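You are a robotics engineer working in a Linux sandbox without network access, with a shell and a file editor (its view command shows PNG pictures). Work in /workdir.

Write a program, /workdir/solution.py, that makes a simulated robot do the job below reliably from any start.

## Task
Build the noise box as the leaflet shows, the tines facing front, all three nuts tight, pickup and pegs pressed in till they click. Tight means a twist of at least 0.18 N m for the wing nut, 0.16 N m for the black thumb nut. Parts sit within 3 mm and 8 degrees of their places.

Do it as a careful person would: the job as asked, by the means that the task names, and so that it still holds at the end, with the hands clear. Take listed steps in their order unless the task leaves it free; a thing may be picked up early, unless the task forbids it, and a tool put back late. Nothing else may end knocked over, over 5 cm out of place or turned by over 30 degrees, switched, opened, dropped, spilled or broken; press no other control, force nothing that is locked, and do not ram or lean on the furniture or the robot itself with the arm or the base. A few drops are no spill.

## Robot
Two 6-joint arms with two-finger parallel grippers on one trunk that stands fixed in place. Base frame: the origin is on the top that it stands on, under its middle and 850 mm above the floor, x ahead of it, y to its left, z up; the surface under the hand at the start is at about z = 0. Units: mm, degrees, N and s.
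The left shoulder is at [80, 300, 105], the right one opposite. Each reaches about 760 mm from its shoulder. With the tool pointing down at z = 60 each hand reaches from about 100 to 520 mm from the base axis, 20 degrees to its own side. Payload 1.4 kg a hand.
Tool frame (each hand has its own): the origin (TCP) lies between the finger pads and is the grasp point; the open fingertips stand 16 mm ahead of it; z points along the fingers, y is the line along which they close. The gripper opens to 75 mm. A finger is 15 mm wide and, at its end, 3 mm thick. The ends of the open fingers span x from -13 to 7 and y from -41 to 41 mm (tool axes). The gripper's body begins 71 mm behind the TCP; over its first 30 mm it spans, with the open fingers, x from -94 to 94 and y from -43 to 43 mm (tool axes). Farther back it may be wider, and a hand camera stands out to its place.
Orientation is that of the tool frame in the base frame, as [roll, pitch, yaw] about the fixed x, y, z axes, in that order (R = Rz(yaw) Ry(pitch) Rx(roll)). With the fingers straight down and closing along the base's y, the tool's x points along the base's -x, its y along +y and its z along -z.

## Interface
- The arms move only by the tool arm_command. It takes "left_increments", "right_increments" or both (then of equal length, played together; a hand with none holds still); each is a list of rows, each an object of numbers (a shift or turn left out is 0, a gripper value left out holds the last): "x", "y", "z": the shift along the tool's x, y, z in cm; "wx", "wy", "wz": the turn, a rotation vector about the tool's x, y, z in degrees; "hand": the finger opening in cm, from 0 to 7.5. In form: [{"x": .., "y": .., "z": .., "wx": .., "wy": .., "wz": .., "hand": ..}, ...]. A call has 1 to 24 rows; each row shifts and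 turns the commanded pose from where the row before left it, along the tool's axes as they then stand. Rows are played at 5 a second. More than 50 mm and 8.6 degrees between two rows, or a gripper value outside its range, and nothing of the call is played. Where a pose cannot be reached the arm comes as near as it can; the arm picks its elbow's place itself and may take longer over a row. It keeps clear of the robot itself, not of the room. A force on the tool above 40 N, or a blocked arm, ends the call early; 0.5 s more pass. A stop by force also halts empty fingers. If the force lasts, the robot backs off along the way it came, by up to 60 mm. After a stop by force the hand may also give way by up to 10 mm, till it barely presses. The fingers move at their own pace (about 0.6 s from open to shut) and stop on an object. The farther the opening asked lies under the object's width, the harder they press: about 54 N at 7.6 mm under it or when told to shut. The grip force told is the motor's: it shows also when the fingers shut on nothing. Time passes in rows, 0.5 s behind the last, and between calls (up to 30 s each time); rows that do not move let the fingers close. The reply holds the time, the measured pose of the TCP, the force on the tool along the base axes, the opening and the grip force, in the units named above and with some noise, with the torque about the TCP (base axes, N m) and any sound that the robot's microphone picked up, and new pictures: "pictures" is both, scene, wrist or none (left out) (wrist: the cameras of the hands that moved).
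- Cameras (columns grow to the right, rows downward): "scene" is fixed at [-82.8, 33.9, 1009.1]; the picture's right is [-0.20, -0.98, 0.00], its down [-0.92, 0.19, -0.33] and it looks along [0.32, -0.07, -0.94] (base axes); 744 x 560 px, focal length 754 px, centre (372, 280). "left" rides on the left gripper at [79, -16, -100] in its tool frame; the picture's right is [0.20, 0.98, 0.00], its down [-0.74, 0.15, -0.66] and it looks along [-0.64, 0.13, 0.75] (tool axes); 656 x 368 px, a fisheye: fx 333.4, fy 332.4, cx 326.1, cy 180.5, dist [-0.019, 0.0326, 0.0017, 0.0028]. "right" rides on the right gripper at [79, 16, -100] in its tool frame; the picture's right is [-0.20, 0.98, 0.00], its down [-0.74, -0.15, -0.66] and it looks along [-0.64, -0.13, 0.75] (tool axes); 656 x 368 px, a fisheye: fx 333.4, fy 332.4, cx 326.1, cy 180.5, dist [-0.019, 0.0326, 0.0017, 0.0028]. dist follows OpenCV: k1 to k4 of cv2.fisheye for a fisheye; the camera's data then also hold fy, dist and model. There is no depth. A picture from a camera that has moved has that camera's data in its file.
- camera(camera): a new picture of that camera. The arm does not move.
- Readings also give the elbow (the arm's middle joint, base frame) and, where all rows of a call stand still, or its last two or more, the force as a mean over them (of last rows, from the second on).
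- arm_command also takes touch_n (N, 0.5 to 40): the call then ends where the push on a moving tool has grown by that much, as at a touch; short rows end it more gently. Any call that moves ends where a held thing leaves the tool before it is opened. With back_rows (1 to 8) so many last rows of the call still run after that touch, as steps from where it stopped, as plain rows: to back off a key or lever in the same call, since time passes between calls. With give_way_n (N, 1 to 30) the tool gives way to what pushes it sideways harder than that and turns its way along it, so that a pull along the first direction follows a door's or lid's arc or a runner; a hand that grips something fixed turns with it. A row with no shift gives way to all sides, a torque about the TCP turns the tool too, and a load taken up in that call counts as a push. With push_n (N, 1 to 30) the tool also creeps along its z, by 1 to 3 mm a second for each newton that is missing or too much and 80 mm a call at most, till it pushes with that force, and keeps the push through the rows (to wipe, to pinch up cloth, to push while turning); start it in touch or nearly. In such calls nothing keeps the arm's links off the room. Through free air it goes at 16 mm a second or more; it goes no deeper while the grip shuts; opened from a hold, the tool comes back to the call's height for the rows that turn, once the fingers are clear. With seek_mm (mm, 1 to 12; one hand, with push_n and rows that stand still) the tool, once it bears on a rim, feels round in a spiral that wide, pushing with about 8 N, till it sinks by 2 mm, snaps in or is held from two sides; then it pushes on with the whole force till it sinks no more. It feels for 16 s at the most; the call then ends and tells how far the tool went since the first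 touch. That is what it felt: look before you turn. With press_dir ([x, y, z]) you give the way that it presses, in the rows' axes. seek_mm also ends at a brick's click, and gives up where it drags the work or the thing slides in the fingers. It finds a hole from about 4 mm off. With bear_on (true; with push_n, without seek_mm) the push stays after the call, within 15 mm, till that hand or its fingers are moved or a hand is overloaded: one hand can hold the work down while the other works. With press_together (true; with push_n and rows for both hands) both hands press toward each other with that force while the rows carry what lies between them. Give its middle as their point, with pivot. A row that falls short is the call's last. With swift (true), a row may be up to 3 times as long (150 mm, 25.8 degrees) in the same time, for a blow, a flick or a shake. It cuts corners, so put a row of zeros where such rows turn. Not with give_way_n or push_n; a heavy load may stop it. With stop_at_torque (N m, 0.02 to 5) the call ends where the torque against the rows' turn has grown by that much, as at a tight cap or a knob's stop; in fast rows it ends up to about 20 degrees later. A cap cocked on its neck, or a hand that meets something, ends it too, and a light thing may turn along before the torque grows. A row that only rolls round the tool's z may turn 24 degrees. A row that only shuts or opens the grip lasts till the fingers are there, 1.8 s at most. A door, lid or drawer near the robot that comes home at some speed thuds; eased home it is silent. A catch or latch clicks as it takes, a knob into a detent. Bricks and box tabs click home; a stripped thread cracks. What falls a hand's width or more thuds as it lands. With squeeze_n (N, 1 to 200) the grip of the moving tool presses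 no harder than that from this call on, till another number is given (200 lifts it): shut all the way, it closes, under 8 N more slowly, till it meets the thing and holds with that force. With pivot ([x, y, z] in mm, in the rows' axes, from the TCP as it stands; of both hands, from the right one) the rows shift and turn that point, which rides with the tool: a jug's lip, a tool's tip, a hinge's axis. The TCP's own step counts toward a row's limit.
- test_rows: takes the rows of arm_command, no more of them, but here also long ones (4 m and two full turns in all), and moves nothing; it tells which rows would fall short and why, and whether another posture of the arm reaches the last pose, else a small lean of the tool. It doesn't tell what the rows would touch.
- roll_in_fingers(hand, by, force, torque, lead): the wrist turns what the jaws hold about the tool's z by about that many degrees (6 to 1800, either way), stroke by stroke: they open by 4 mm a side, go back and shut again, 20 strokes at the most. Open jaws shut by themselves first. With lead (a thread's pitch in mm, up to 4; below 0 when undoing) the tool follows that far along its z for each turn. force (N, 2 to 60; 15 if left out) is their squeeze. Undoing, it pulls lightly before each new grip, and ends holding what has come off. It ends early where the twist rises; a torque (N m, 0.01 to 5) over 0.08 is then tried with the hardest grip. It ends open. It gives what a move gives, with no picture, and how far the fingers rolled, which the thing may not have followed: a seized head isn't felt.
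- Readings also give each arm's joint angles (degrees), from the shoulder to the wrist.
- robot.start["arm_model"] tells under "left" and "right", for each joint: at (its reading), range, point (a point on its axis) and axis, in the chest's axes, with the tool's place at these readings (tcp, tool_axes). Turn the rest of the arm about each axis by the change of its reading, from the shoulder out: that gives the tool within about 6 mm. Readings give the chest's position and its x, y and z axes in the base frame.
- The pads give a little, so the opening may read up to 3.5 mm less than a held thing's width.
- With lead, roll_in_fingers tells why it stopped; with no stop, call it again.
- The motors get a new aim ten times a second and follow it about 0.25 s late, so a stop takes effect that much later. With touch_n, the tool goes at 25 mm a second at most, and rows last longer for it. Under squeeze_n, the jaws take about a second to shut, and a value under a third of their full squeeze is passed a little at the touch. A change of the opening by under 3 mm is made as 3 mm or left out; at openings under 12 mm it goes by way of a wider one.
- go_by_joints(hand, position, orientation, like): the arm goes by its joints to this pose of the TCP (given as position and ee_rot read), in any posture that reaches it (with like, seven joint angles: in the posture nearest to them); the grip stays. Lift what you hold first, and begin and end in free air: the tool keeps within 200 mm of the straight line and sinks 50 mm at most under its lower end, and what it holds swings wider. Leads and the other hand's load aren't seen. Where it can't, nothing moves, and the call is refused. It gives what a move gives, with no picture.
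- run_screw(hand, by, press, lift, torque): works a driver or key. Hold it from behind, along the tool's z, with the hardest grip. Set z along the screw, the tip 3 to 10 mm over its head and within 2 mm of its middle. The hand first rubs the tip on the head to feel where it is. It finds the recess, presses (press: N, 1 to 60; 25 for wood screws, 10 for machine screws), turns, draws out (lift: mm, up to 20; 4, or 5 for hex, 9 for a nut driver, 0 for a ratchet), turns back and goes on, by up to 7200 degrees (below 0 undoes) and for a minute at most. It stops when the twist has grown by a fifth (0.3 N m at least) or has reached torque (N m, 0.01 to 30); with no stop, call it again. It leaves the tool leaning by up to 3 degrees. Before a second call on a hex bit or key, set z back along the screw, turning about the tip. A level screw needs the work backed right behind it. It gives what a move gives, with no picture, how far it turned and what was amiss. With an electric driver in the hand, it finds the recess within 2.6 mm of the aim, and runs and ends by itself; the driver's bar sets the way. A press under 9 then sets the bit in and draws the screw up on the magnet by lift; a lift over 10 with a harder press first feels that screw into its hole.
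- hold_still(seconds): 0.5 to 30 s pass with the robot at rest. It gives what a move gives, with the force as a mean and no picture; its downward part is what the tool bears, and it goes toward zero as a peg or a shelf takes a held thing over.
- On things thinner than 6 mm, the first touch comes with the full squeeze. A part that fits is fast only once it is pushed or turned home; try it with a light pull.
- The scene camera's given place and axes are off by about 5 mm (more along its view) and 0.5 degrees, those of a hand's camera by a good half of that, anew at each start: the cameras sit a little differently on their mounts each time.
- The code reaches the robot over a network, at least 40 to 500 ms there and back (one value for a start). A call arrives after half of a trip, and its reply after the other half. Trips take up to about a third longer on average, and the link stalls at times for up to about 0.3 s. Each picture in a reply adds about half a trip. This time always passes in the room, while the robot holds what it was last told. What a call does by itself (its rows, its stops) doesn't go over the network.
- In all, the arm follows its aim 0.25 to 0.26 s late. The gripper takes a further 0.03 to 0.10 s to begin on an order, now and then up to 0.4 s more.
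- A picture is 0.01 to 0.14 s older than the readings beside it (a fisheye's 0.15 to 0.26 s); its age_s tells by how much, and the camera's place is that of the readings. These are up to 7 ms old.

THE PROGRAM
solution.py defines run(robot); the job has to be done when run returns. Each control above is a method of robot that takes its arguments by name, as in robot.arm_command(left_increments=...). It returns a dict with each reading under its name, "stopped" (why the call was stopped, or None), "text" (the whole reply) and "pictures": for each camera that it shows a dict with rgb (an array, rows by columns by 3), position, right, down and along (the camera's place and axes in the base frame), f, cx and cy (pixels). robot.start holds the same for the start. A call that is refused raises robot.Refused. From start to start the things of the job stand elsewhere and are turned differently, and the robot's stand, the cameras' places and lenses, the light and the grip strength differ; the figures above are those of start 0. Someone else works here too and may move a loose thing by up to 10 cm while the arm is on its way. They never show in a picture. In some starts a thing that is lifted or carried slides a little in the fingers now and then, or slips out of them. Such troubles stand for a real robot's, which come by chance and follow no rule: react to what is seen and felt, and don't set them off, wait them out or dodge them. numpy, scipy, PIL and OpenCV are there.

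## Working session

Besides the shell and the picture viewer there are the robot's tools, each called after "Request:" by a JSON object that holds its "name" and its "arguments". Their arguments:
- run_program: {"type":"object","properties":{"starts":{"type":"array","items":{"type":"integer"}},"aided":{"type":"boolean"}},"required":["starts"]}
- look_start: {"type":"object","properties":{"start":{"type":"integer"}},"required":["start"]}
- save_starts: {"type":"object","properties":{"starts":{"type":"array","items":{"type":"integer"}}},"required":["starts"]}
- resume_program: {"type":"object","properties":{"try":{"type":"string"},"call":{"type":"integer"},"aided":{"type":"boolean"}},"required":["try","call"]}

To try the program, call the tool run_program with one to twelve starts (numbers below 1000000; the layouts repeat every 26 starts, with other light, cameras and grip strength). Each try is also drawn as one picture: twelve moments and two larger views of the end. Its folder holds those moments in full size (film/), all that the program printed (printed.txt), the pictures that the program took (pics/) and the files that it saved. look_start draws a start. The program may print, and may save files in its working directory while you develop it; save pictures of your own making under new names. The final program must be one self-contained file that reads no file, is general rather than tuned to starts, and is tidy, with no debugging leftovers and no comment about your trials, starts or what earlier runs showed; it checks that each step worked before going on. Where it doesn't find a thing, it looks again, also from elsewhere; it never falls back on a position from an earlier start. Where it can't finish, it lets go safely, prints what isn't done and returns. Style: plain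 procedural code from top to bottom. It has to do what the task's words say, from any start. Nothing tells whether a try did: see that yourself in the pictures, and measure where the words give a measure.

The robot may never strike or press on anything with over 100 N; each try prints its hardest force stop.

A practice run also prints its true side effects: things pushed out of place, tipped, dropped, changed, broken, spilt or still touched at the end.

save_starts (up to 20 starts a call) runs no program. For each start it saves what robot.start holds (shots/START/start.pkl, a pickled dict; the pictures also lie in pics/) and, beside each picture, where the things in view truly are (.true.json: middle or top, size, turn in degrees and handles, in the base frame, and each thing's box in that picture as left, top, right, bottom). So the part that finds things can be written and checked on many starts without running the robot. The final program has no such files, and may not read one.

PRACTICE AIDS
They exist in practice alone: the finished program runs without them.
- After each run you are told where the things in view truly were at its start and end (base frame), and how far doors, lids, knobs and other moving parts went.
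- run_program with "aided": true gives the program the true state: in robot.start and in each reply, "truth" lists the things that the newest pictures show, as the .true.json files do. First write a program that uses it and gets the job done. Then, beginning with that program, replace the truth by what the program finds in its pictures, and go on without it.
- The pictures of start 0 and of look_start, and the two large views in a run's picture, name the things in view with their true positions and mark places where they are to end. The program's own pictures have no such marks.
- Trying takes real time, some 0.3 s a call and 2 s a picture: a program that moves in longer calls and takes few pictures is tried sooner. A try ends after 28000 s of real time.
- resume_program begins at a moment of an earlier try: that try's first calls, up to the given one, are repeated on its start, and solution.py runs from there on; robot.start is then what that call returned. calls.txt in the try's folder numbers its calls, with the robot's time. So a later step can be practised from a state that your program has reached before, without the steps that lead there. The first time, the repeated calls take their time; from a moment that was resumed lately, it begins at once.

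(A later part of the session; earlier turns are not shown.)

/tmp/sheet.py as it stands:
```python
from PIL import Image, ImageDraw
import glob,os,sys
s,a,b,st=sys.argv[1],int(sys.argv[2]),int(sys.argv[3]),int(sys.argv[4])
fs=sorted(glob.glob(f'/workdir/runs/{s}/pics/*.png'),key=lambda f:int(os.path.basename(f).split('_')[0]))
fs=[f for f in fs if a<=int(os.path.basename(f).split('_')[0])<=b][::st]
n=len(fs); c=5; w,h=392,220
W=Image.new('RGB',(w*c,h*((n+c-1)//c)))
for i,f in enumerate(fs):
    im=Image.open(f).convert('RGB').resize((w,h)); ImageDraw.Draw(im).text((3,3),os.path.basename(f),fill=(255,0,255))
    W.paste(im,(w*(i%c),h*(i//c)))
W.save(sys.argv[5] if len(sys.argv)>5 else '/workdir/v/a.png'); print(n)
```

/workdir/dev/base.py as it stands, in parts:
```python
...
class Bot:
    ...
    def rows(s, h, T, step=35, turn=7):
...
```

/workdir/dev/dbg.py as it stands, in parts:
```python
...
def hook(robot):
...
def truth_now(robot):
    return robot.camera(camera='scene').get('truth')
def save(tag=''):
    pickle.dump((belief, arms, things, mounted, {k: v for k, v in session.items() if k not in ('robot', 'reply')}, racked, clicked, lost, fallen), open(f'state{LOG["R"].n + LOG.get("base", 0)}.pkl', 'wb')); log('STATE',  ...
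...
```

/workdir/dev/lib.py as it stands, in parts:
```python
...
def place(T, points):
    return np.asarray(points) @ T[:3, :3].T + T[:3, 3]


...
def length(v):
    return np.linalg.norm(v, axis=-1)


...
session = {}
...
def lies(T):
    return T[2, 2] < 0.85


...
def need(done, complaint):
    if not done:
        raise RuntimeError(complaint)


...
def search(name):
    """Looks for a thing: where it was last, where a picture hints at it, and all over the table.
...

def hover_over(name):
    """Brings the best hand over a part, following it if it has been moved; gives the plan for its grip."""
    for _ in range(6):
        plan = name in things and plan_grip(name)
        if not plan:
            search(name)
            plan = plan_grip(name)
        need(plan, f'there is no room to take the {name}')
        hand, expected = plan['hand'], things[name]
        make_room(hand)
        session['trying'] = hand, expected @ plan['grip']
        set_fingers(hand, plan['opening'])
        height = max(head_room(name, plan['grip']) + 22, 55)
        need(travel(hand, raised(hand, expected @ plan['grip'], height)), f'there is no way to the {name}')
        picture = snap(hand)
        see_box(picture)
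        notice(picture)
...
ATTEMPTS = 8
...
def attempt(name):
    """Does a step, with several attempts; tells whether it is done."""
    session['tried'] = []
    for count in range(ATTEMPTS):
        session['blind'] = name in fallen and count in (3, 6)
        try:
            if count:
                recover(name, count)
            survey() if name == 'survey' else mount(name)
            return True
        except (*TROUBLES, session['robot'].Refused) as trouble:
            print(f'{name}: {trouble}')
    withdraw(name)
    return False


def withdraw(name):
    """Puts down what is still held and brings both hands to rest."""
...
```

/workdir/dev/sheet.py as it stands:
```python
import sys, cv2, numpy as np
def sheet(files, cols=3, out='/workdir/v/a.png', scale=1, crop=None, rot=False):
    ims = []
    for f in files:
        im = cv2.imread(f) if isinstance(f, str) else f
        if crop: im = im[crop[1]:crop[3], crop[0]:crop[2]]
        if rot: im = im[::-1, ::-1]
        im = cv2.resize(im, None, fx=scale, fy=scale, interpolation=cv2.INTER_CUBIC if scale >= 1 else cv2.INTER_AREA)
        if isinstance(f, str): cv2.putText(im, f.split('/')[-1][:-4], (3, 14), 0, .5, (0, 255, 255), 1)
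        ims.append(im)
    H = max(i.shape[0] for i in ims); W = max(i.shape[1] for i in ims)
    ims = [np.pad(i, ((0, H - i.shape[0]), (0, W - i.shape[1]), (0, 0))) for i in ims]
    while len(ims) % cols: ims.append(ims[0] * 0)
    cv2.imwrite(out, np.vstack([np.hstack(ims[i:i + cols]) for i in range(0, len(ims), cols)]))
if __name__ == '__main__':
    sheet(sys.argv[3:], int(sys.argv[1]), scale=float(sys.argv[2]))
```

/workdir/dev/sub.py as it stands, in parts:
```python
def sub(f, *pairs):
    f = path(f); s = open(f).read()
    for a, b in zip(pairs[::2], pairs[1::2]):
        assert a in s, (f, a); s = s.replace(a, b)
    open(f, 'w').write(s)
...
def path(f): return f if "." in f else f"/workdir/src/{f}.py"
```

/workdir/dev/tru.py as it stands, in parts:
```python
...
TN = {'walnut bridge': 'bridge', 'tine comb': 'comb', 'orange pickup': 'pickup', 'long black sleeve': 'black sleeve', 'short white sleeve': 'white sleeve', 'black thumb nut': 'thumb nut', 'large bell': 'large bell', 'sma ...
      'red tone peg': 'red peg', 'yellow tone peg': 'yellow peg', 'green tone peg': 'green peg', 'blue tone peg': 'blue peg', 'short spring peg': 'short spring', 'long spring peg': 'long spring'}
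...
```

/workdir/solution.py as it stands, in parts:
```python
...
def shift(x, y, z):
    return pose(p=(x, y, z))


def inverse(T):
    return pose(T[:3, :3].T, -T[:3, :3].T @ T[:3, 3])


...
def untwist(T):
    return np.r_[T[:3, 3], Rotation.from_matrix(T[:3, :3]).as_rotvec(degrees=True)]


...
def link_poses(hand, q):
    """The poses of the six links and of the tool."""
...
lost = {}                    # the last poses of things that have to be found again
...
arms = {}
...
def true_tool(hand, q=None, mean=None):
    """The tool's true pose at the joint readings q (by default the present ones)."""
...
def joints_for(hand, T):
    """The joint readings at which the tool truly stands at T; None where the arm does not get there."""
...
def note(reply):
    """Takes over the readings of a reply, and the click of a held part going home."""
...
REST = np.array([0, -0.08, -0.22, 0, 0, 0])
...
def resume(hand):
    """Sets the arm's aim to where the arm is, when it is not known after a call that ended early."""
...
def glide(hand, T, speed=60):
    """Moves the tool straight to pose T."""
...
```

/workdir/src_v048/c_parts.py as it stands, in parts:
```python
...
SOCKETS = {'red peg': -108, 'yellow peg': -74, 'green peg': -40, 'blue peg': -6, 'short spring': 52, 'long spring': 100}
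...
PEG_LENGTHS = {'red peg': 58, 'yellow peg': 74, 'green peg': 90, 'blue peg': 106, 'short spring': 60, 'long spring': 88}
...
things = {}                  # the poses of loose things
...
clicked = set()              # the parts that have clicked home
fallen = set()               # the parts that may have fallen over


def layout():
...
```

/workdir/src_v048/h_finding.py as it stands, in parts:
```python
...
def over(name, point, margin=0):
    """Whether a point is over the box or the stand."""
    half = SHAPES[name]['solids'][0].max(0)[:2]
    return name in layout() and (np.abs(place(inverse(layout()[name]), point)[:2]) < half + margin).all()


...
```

View /workdir/v/a.png

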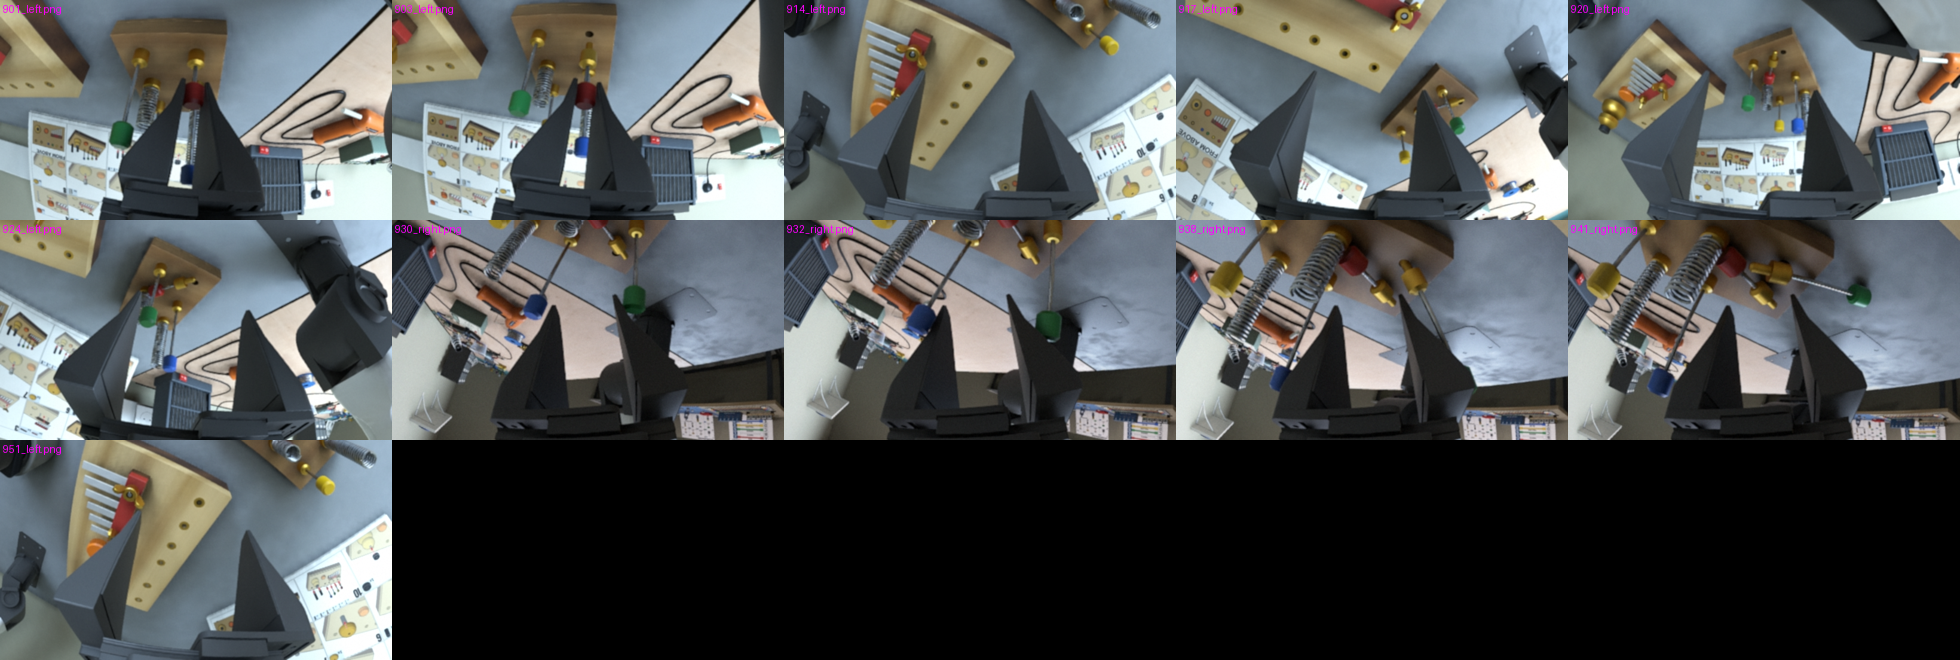

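```bash
cat > /tmp/e.py <<'E'
from sub import *
sub('c_parts', "fallen = set()               # the parts that may have fallen over\n",
    "fallen = set()               # the parts that may have fallen over\nbegun = set()                # the steps that have had their turn\n")
sub('j_steps', "def hover_over(name):\n", '''def must_wait(name):
    """Whether a peg has fallen among standing pegs whose turn is still to come: a hand could knock those over."""
    if name not in SOCKETS or name not in things or not lies(things[name]):
        return False
    middle = place(things[name], (0, 0, PEG_LENGTHS[name] / 2))
    return any(length(things[other][:2, 3] - middle[:2]) < 70 for other in racked - begun if other in things)


def hover_over(name):
''')
sub('j_steps', "        need(plan, f'there is no room to take the {name}')\n        hand, expected",
    "        need(not must_wait(name), f'the {name} has to wait till the pegs round it are gone')\n"
    "        need(plan, f'there is no room to take the {name}')\n        hand, expected")
sub('k_run', "    session['tried'] = []\n    for count in range(ATTEMPTS):", "    session['tried'] = []\n    begun.add(name)\n    for count in range(ATTEMPTS):")
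sub('k_run', "            print(f'{name}: {trouble}')\n    withdraw(name)\n    return False",
    "            print(f'{name}: {trouble}')\n        if must_wait(name):\n            break\n    withdraw(name)\n    return False")
E
cd /workdir/dev && PYTHONPATH=.:$PYTHONPATH python3 /tmp/e.py && python3 build.py; diff /workdir/solution.py lib.py; python3 - <<'E'
import re
s=open('/workdir/dev/lib.py').read()
for f in ('begin','obstacles','notice','note_part','wanted'):
    m=re.search(r'^def %s\(.*?(?=^def |\Z)'%f,s,re.S|re.M)
    if m: print(m.group(0))
E
sed -n 150,166p /workdir/src/c_parts.py; sed -n 208,216p /workdir/src/h_finding.py
```

```text
389a390
> begun = set()                # the steps that have had their turn
1879a1881,1888
> def must_wait(name):
>     """Whether a peg has fallen among standing pegs whose turn is still to come: a hand could knock those over."""
>     if name not in SOCKETS or name not in things or not lies(things[name]):
>         return False
>     middle = place(things[name], (0, 0, PEG_LENGTHS[name] / 2))
>     return any(length(things[other][:2, 3] - middle[:2]) < 70 for other in racked - begun if other in things)
> 
> 
1886a1896
>         need(not must_wait(name), f'the {name} has to wait till the pegs round it are gone')
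2338a2349
>     begun.add(name)
2347a2359,2360
>         if must_wait(name):
>             break
def begin(robot):
    session.update(robot=robot, tried=[], blind=False, leaflet=-np.inf)
    session['scene'] = given_pose(robot.start['pictures']['scene'])
    belief.update(mean=np.r_[ARM_MEAN, ARM_MEAN, np.zeros(12)], rest={},
                  cov=np.diag(np.r_[ARM_SPREAD, ARM_SPREAD, np.ones(12)] ** 2))
    for hand in SIDE:
        q, T = read_joints(hand, robot.start)
        arms[hand] = {'q': q, 'aim': q, 'slack': np.zeros(6), 'stick': np.zeros((2, 6)), 'load': None,
                      'seat': inverse(T) @ given_pose(robot.start['pictures'][hand])}
    note(robot.start)


# ---------------------------------------------------------------- moving

# The joints stick. A joint rests quietly when its aim lies REST from it; it trails its aim by DRAG while it moves
# (the shoulder by more, with its load); and a pulse of one row moves it by PULSE_GAIN times what the pulse has
# beyond its THRESHOLD. SOFTNESS is its give in degrees for a N m, and SCATTER the error of a small move.
REST = np.array([0, -0.08, -0.22, 0, 0, 0])
DRAG = np.array([0.55, 0.7, 1.1, 1.4, 1.15, 1.05])
THRESHOLD = np.array([0.24, 0.3, 0.7, 0.7, 0.52, 0.45])
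PULSE_GAIN = np.array([0.33, 0.55, 0.48, 0.41, 0.34, 0.4])
STEP_GAIN = np.array([0.75, 0.87, 0.79, 0.56, 0.66, 0.57])
SOFTNESS = np.degrees(1 / np.array([80, 80, 80, 10, 10, 10])) + np.r_[0, ARM_MEAN[6:10], 0]
SCATTER = np.array([0.12, 0.18, 0.25, 0.14, 0.08, 0.12])



def obstacles(hand, name=None, tips=None):
    """What an arm has to keep off, but for one part: solids, the other arm's balls, and floors.

    A solid is its planes and its lowest and highest corner. Floors are the solids under the fingertips, if given."""
    solids, floors = [], []
    for shape, T in [(SHAPES[other], T) for other, T in layout().items() if other != name] + [(ROOM, np.eye(4))]:
        for corners, planes in zip(shape['solids'], shape['planes']):
            corners, planes = place(T, corners), planes @ inverse(T)
            if tips is not None and corners[:, 2].max() <= tips[2]:
                floors.append((planes, corners.min(0), corners.max(0)))
            elif tips is None or not hidden([planes], tips, tips[None] - (0, 0, 9), 1):
                solids.append((planes, corners.min(0), corners.max(0)))
    other = 'left' if hand == 'right' else 'right'
    links = link_poses(other, arms[other]['q'] if tips is None else PARKED)
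    body = place_balls(links[6], hand_balls(other, 75)[::-3] + (0, 0, 0, 8))
    return solids, np.vstack([arm_balls(links), base_balls(other, links), body]) + (0, 0, 0, 15), floors



def notice(picture):
    """Takes note of the leaflet and of the loose things that stand clearly in a hand's picture."""
    find_leaflet(picture)
    T, worth, shown = sight(picture, 'leaflet', things['leaflet'], 30, 3)
    if worth > 1.3 and shown > 0.3 and camera_pose(picture)[2, 3] > 200 and length(gap(T, things['leaflet'])[:3]) < 45:
        things['leaflet'] = T
    for name in sorted(loose_things(), key=lambda name: name in things):
        T, worth = best_sighting(picture, name)
        if worth > 1.4 and not lies(T) and not (name in things and stays(picture, name, T, worth)):
            if name == 'stand':
                note_stand(picture, alike(name, T))
            else:
                note_part(name, T)


# ---------------------------------------------------------------- measuring with the hands' cameras


def note_part(name, T):
    things[name] = alike(name, T)
    (racked.add if name in SOCKETS and not lies(T) else racked.discard)(name)




# What the arms keep off besides the kit: the table, two walls, the things on the side table and the robot's own post.
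ROOM = make_shape([block(-300, 900, -500, 800, -50, 0), block(-300, 900, -520, -437, 0, 900),
                   block(690, 800, -500, 800, 0, 900), block(430, 800, 350, 700, 0, 300),
                   turned([(55, 0), (55, 60)]), turned([(35, 0), (35, 900)])], step=100)

things = {}                  # the poses of loose things
lost = {}                    # the last poses of things that have to be found again
mounted = {}                 # the poses of fitted parts, in the box's frame
racked = set(STAND_HOLES)    # the pegs that are in the stand
clicked = set()              # the parts that have clicked home
fallen = set()               # the parts that may have fallen over
begun = set()                # the steps that have had their turn


def layout():
    """The pose of every thing that is known and is not in a hand."""
    return name in SEATS and not lies(T) and length(T[:2, 3] - seat_pose(name)[:2, 3]) < 5


def loose_things():
    held = [arm['load']['name'] for arm in arms.values() if arm['load']]
    return [name for name in ('stand', *SEATS) if name not in (*mounted, *(racked - fallen), *held)
            and not (name in things and (lies(things[name]) or on_axis(name, things[name])))]
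```

```bash
cd /workdir/dev; cat > exp19.py <<'E'
"""pegs only; one is let fall on the rack"""
from dbg import *
import os, re
def run(robot):
    start = int(re.findall(r'\d+', os.getcwd())[-1])
    victim = {1048: 'red peg', 140: 'yellow peg', 141: 'green peg', 142: 'red peg'}[start]
    R = hook(robot); lib.ATTEMPTS = 4; S = {'armed': True}
    m0, t0 = lib.mount, lib.thread_on
    lib.mount = lambda name: m0(name) if name in SOCKETS else None
    def thread_(hand):
        load = arms[hand]['load']
        if not (S['armed'] and load['name'] == victim): return t0(hand)
        S['armed'] = False
        d = things['stand'][:3, 3] - true_tool(hand)[:3, 3]; d[2] = 0; d *= 1 / length(d)
        lib.glide(hand, shift(*(d * 14)) @ true_tool(hand))
        T0 = true_tool(hand); rows, last = [], arms[hand]['aim']
        for k in range(1, 5):
            q = joints_for(hand, shift(*(d * 3 * min(k, 2) + (0, 0, 12 * k))) @ T0) + REST
            s = untwist(inverse(link_poses(hand, last)[-1]) @ link_poses(hand, q)[-1]) / (10, 10, 10, 1, 1, 1); last = q
            rows.append(dict(zip(('x', 'y', 'z', 'wx', 'wy', 'wz'), s.tolist())))
        rows[1]['hand'] = (arms[hand]['opening'] + 8) / 10
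        lib.note(R.arm_command(**{hand + '_increments': rows + [{}] * 3})); lib.resume(hand)
        lost[victim], arms[hand]['load'] = true_tool(hand) @ load['pose'], None
        print('dropped', victim, R.n, [(t['centre'], t.get('tilt')) for t in truth_now(R) if TN.get(t['name'], t['name']) in victim])
        lib.need(False, 'slipped')
    lib.thread_on = thread_
    lib.run(R)
E
echo "import sys; sys.path.insert(0,'/workdir/dev')
from exp19 import run" > /workdir/solution.py; cd /workdir; OMP_NUM_THREADS=1 python3 -c "import solution"
```

```text
(no output)
```

Request:
{"name": "run_program", "arguments": {"starts": [1048,140,141], "aided": true}}

```text
start 1048: the program ran to its end; ended at 1148 s after 525 calls; force stops 0; side effects: none; picture: runs/050_start1048/film.png
truly, at the start (base frame, mm): noise box body middle [209.0, -39.0, 55.0], turned -74.0 degrees; walnut bridge middle [384.0, -291.0, 5.0], turned -106.0 degrees; tine comb middle [391.0, 60.0, 5.0], turned -83.0 degrees; long black sleeve middle [171.0, -216.0, 15.0], turned -98.0 degrees; large bell middle [188.0, -283.0, 12.0], turned -110.0 degrees; short white sleeve middle [277.0, -241.0, 11.0], turned -64.0 degrees; small bell middle [294.0, -292.0, 10.0], turned -100.0 degrees; wing nut middle [362.0, -35.0, 9.0], turned 13.0 degrees; wing nut middle [417.0, -105.0, 9.0], turned 0.0 degrees; orange pickup middle [415.0, -179.0, 11.0], turned -81.0 degrees; black thumb nut middle [359.0, -204.0, 5.0], turned -77.0 degrees; short spring peg middle [244.0, 182.0, 36.0], turned -79.0 degrees; long spring peg middle [278.0, 233.0, 50.0], turned -79.0 degrees; red tone peg middle [192.0, 216.0, 35.0], turned -79.0 degrees; yellow tone peg middle [287.0, 190.0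, 43.0], turned -79.0 degrees; green tone peg middle [201.0, 173.0, 51.0], turned -79.0 degrees
truly, at the end (base frame, mm): noise box body middle [209.0, -39.0, 55.0], turned -74.0 degrees; walnut bridge middle [384.0, -291.0, 5.0], turned -106.0 degrees; tine comb middle [391.0, 60.0, 5.0], turned -83.0 degrees; long black sleeve middle [171.0, -216.0, 15.0], turned -98.0 degrees; large bell middle [188.0, -283.0, 12.0], turned -110.0 degrees; short white sleeve middle [277.0, -241.0, 11.0], turned -64.0 degrees; small bell middle [294.0, -292.0, 10.0], turned -100.0 degrees; wing nut middle [362.0, -35.0, 9.0], turned 13.0 degrees; wing nut middle [417.0, -105.0, 9.0], turned 0.0 degrees; orange pickup middle [415.0, -179.0, 11.0], turned -81.0 degrees; black thumb nut middle [359.0, -204.0, 5.0], turned -77.0 degrees; short spring peg middle [275.0, -75.0, 61.0], turned -91.0 degrees; long spring peg middle [288.0, -121.0, 75.0], turned -165.0 degrees; red tone peg middle [232.0, 79.0, 60.0], turned -71.0 degrees; yellow tone peg middle [241.0, 47.0, 68.0], turned -79.0 degrees; green tone peg middle [250.0, 14.0, 76.0], turned -91.0 degrees
dropped red peg 49 [([219.0, 188.0, 25.0], 88)]
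red peg: slipped
red peg: the red peg has to wait till the pegs round it are gone
  !! call 259 arm_command stopped in row 6 (left hand): the held thing left the tool; the commanded pose is now the measured one []
red peg: the red peg has slipped out
  !! call 459 arm_command None [" the arm would meet the robot's body; short by 4.0 mm and 1.0 degrees)"]
  !! call 462 arm_command None ["the arm would meet the robot's body; short by 19.0 mm and 4.0 degrees)"]
  !! call 465 arm_command None ["the arm would meet the robot's body; short by 23.0 mm and 5.0 degrees)"]
  !! call 468 arm_command None ["the arm would meet the robot's body; short by 11.0 mm and 2.0 degrees)"]
  !! call 471 arm_command None ["the arm would meet the robot's body; short by 12.0 mm and 2.0 degrees)"]
  !! call 474 arm_command None ["the arm would meet the robot's body; short by 10.0 mm and 2.0 degrees)"]
  !! call 477 arm_command None ["the arm would meet the robot's body; short by 19.0 mm and 4.0 degrees)"]
  !! call 480 arm_command None [" the arm would meet the robot's body; short by 9.0 mm and 2.0 degrees)"]
  !! call 483 arm_command None [" the arm would meet the robot's body; short by 9.0 mm and 2.0 degrees)"]
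red peg: the red peg does not click
The noise box is built.

start 140: the program ran to its end; ended at 688 s after 304 calls; force stops 0; side effects: none; picture: runs/050_start140/film.png
truly, at the start (base frame, mm): noise box body middle [203.0, -25.0, 55.0], turned -76.0 degrees; walnut bridge middle [389.0, -296.0, 5.0], turned -83.0 degrees; tine comb middle [369.0, 86.0, 5.0], turned -95.0 degrees; long black sleeve middle [165.0, -240.0, 15.0], turned -68.0 degrees; large bell middle [228.0, -328.0, 12.0], turned -81.0 degrees; short white sleeve middle [241.0, -247.0, 11.0], turned -110.0 degrees; small bell middle [333.0, -340.0, 10.0], turned -104.0 degrees; wing nut middle [399.0, -8.0, 9.0], turned 9.0 degrees; wing nut middle [411.0, -121.0, 9.0], turned -15.0 degrees; orange pickup middle [386.0, -189.0, 11.0], turned -64.0 degrees; black thumb nut middle [310.0, -200.0, 5.0], turned -85.0 degrees; short spring peg middle [325.0, 172.0, 36.0], turned -91.0 degrees; long spring peg middle [370.0, 215.0, 50.0], turned -91.0 degrees; red tone peg middle [282.0, 216.0, 35.0], turned -91.0 degrees; yellow tone peg middle [369.0, 171.0, 43.0], turned -91.0 degrees; green tone peg middle [281.0, 172.0, 51.0], turned -91.0 degrees
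truly, at the end (base frame, mm): noise box body middle [203.0, -25.0, 55.0], turned -76.0 degrees; walnut bridge middle [389.0, -296.0, 5.0], turned -83.0 degrees; tine comb middle [369.0, 86.0, 5.0], turned -95.0 degrees; long black sleeve middle [165.0, -240.0, 15.0], turned -68.0 degrees; large bell middle [228.0, -328.0, 12.0], turned -81.0 degrees; short white sleeve middle [241.0, -247.0, 11.0], turned -110.0 degrees; small bell middle [333.0, -340.0, 10.0], turned -104.0 degrees; wing nut middle [399.0, -8.0, 9.0], turned 9.0 degrees; wing nut middle [411.0, -121.0, 9.0], turned -15.0 degrees; orange pickup middle [386.0, -189.0, 11.0], turned -64.0 degrees; black thumb nut middle [310.0, -200.0, 5.0], turned -85.0 degrees; short spring peg middle [268.0, -63.0, 61.0], turned -106.0 degrees; long spring peg middle [280.0, -109.0, 75.0], turned 15.0 degrees; red tone peg middle [231.0, 93.0, 60.0], turned 31.0 degrees; yellow tone peg middle [239.0, 60.0, 68.0], turned -76.0 degrees; green tone peg middle [246.0, 27.0, 76.0], turned -122.0 degrees
dropped yellow peg 83 [([356.0, 177.0, 55.0], 0)]
yellow peg: slipped
The noise box is built.

start 141: the program ran to its end; ended at 873 s after 399 calls; force stops 0; side effects: none; picture: runs/050_start141/film.png
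truly, at the start (base frame, mm): noise box body middle [196.0, -32.0, 55.0], turned -114.0 degrees; walnut bridge middle [397.0, -288.0, 5.0], turned -89.0 degrees; tine comb middle [412.0, 116.0, 5.0], turned -106.0 degrees; long black sleeve middle [190.0, -226.0, 15.0], turned -94.0 degrees; large bell middle [159.0, -315.0, 12.0], turned -71.0 degrees; short white sleeve middle [365.0, -145.0, 11.0], turned -94.0 degrees; small bell middle [251.0, -272.0, 10.0], turned -89.0 degrees; wing nut middle [430.0, -27.0, 9.0], turned -23.0 degrees; wing nut middle [397.0, -87.0, 9.0], turned 8.0 degrees; orange pickup middle [394.0, -187.0, 11.0], turned -98.0 degrees; black thumb nut middle [338.0, -227.0, 5.0], turned -115.0 degrees; short spring peg middle [282.0, 193.0, 36.0], turned -75.0 degrees; long spring peg middle [313.0, 247.0, 50.0], turned -75.0 degrees; red tone peg middle [228.0, 224.0, 35.0], turned -75.0 degrees; yellow tone peg middle [324.0, 204.0, 43.0], turned -75.0 degrees; green tone peg middle [239.0, 181.0, 51.0], turned -75.0 degrees
truly, at the end (base frame, mm): noise box body middle [196.0, -32.0, 55.0], turned -114.0 degrees; walnut bridge middle [397.0, -288.0, 5.0], turned -89.0 degrees; tine comb middle [412.0, 115.0, 5.0], turned -106.0 degrees; long black sleeve middle [190.0, -226.0, 15.0], turned -94.0 degrees; large bell middle [159.0, -315.0, 12.0], turned -71.0 degrees; short white sleeve middle [365.0, -145.0, 11.0], turned -94.0 degrees; small bell middle [251.0, -272.0, 10.0], turned -89.0 degrees; wing nut middle [430.0, -27.0, 9.0], turned -23.0 degrees; wing nut middle [397.0, -87.0, 9.0], turned 8.0 degrees; orange pickup middle [394.0, -187.0, 11.0], turned -98.0 degrees; black thumb nut middle [338.0, -227.0, 5.0],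 turned -115.0 degrees; short spring peg middle [225.0, -102.0, 61.0], turned 173.0 degrees; long spring peg middle [205.0, -145.0, 75.0], turned -82.0 degrees; red tone peg middle [289.0, 45.0, 60.0], turned -144.0 degrees; yellow tone peg middle [275.0, 14.0, 68.0], turned -97.0 degrees; green tone peg middle [262.0, -18.0, 76.0], turned -34.0 degrees
dropped green peg 113 [([279.0, 167.0, 19.0], 106)]
green peg: slipped
green peg: the green peg has to wait till the pegs round it are gone
green peg: the green peg is no longer in its place
The noise box is built.
```

```bash
cd /workdir && cp runs/049_start1056/solution.py solution.py && md5sum solution.py runs/048_start1033/solution.py runs/049_start1048/solution.py && OMP_NUM_THREADS=1 python3 -c "import solution; print(solution.run)" && grep -c "must_wait\|/workdir\|open(" solution.py
python3 - <<'E'
from PIL import Image, ImageDraw
import glob,os
fs=sorted(glob.glob('/workdir/runs/049_start1046/film/*.png'))
w,h=490,368
W=Image.new('RGB',(w*4,h*3))
for i,f in enumerate(fs[:12]):
    im=Image.open(f).convert('RGB').resize((w,h)); ImageDraw.Draw(im).text((3,3),os.path.basename(f),fill=(255,0,255)); W.paste(im,(w*(i%4),h*(i//4)))
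W.save('/workdir/v/a.png')
E
python3 /tmp/sheet.py 049_start1048 540 660 2 /workdir/v/b.png
```

```text
11c62c2569359a8575b993862e0fb2bc  solution.py
11c62c2569359a8575b993862e0fb2bc  runs/048_start1033/solution.py
11c62c2569359a8575b993862e0fb2bc  runs/049_start1048/solution.py
<function run at 0x7fd8e012f880>
0
16
```

View /workdir/v/a.png

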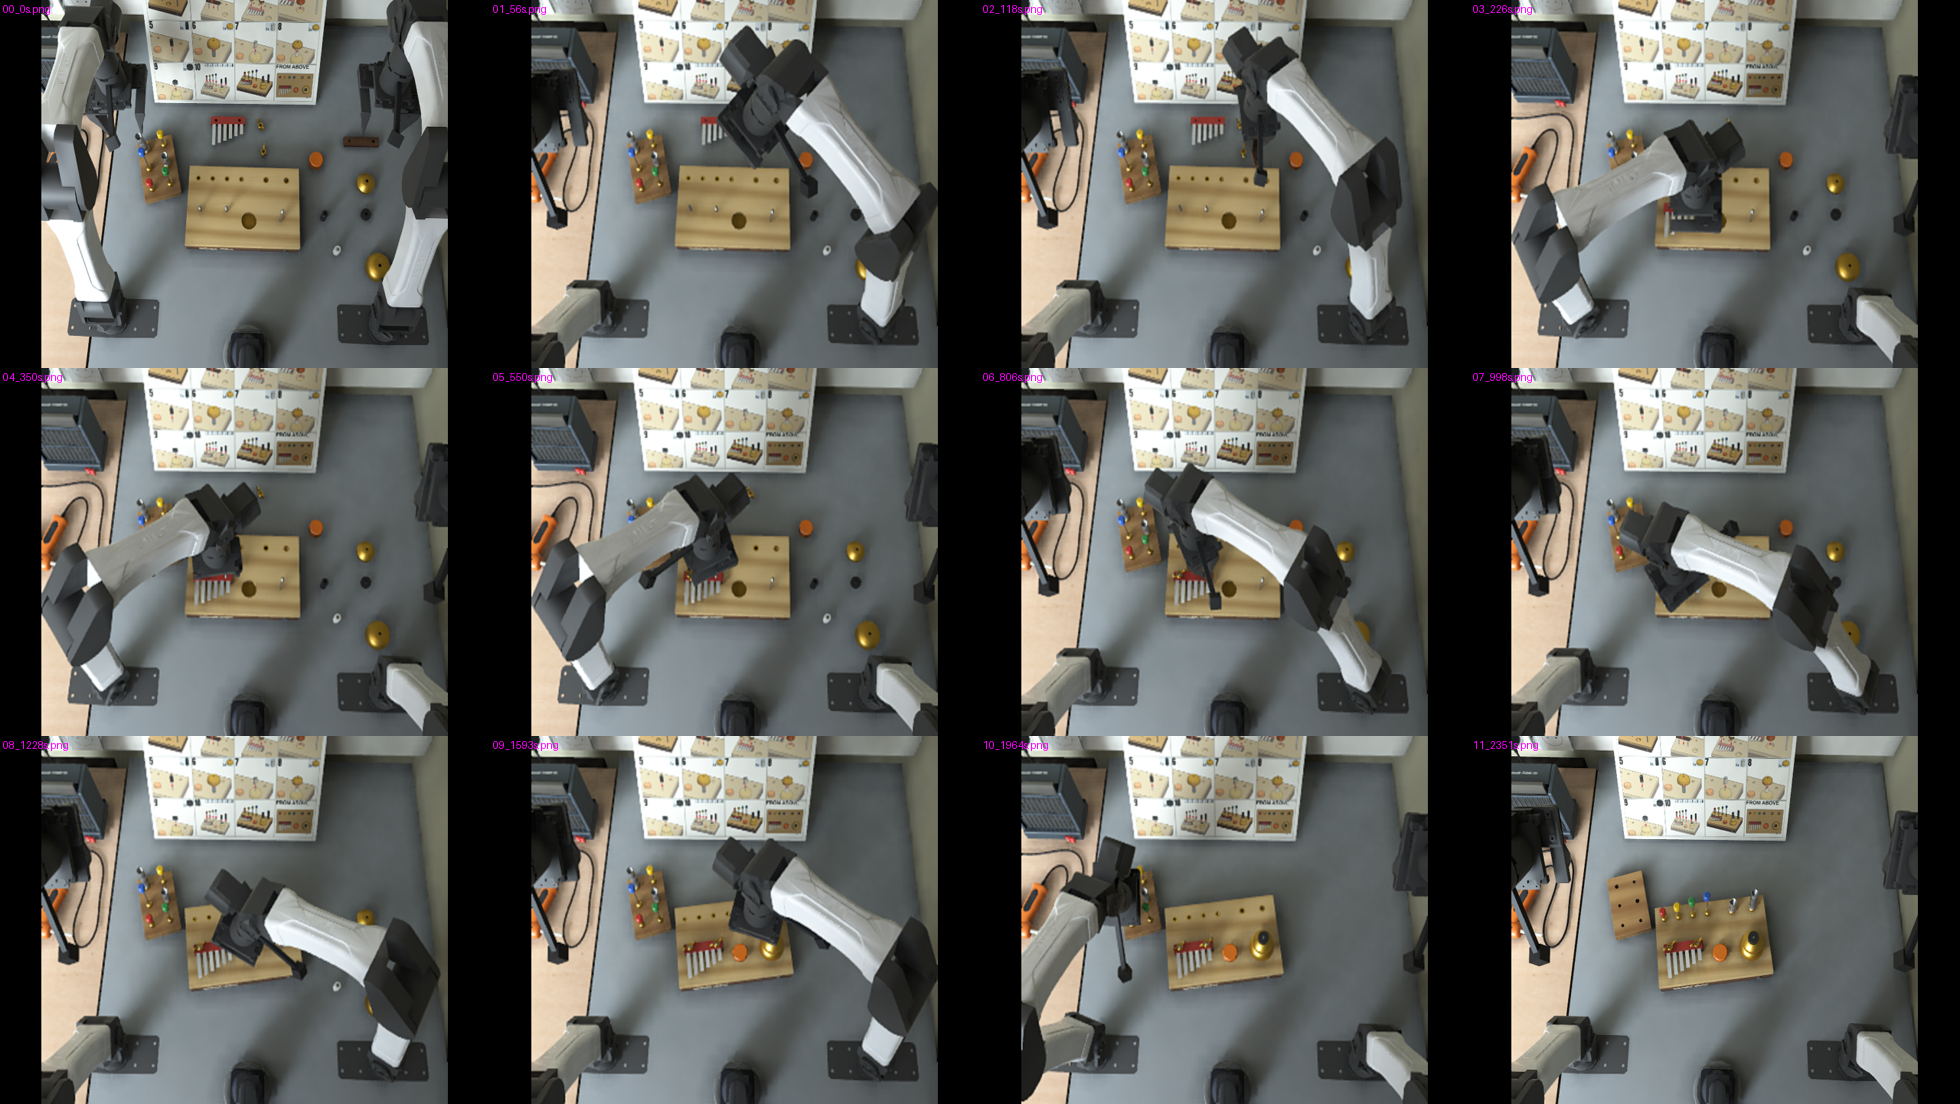

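View /workdir/v/b.png

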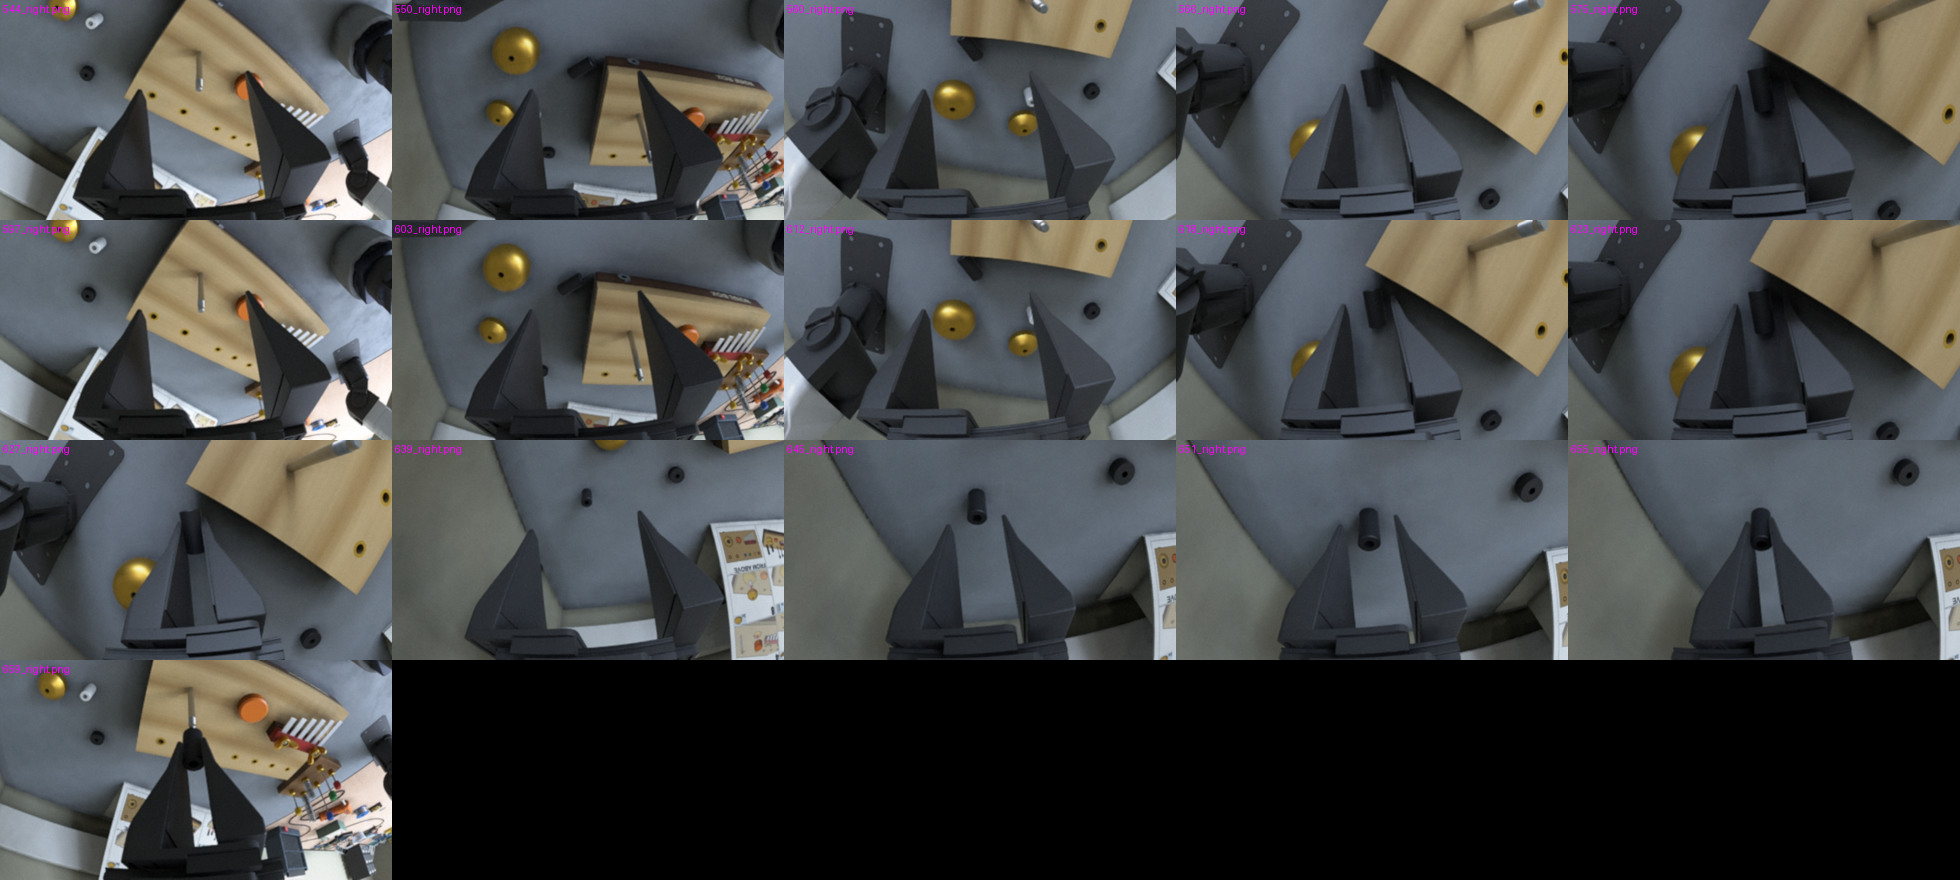

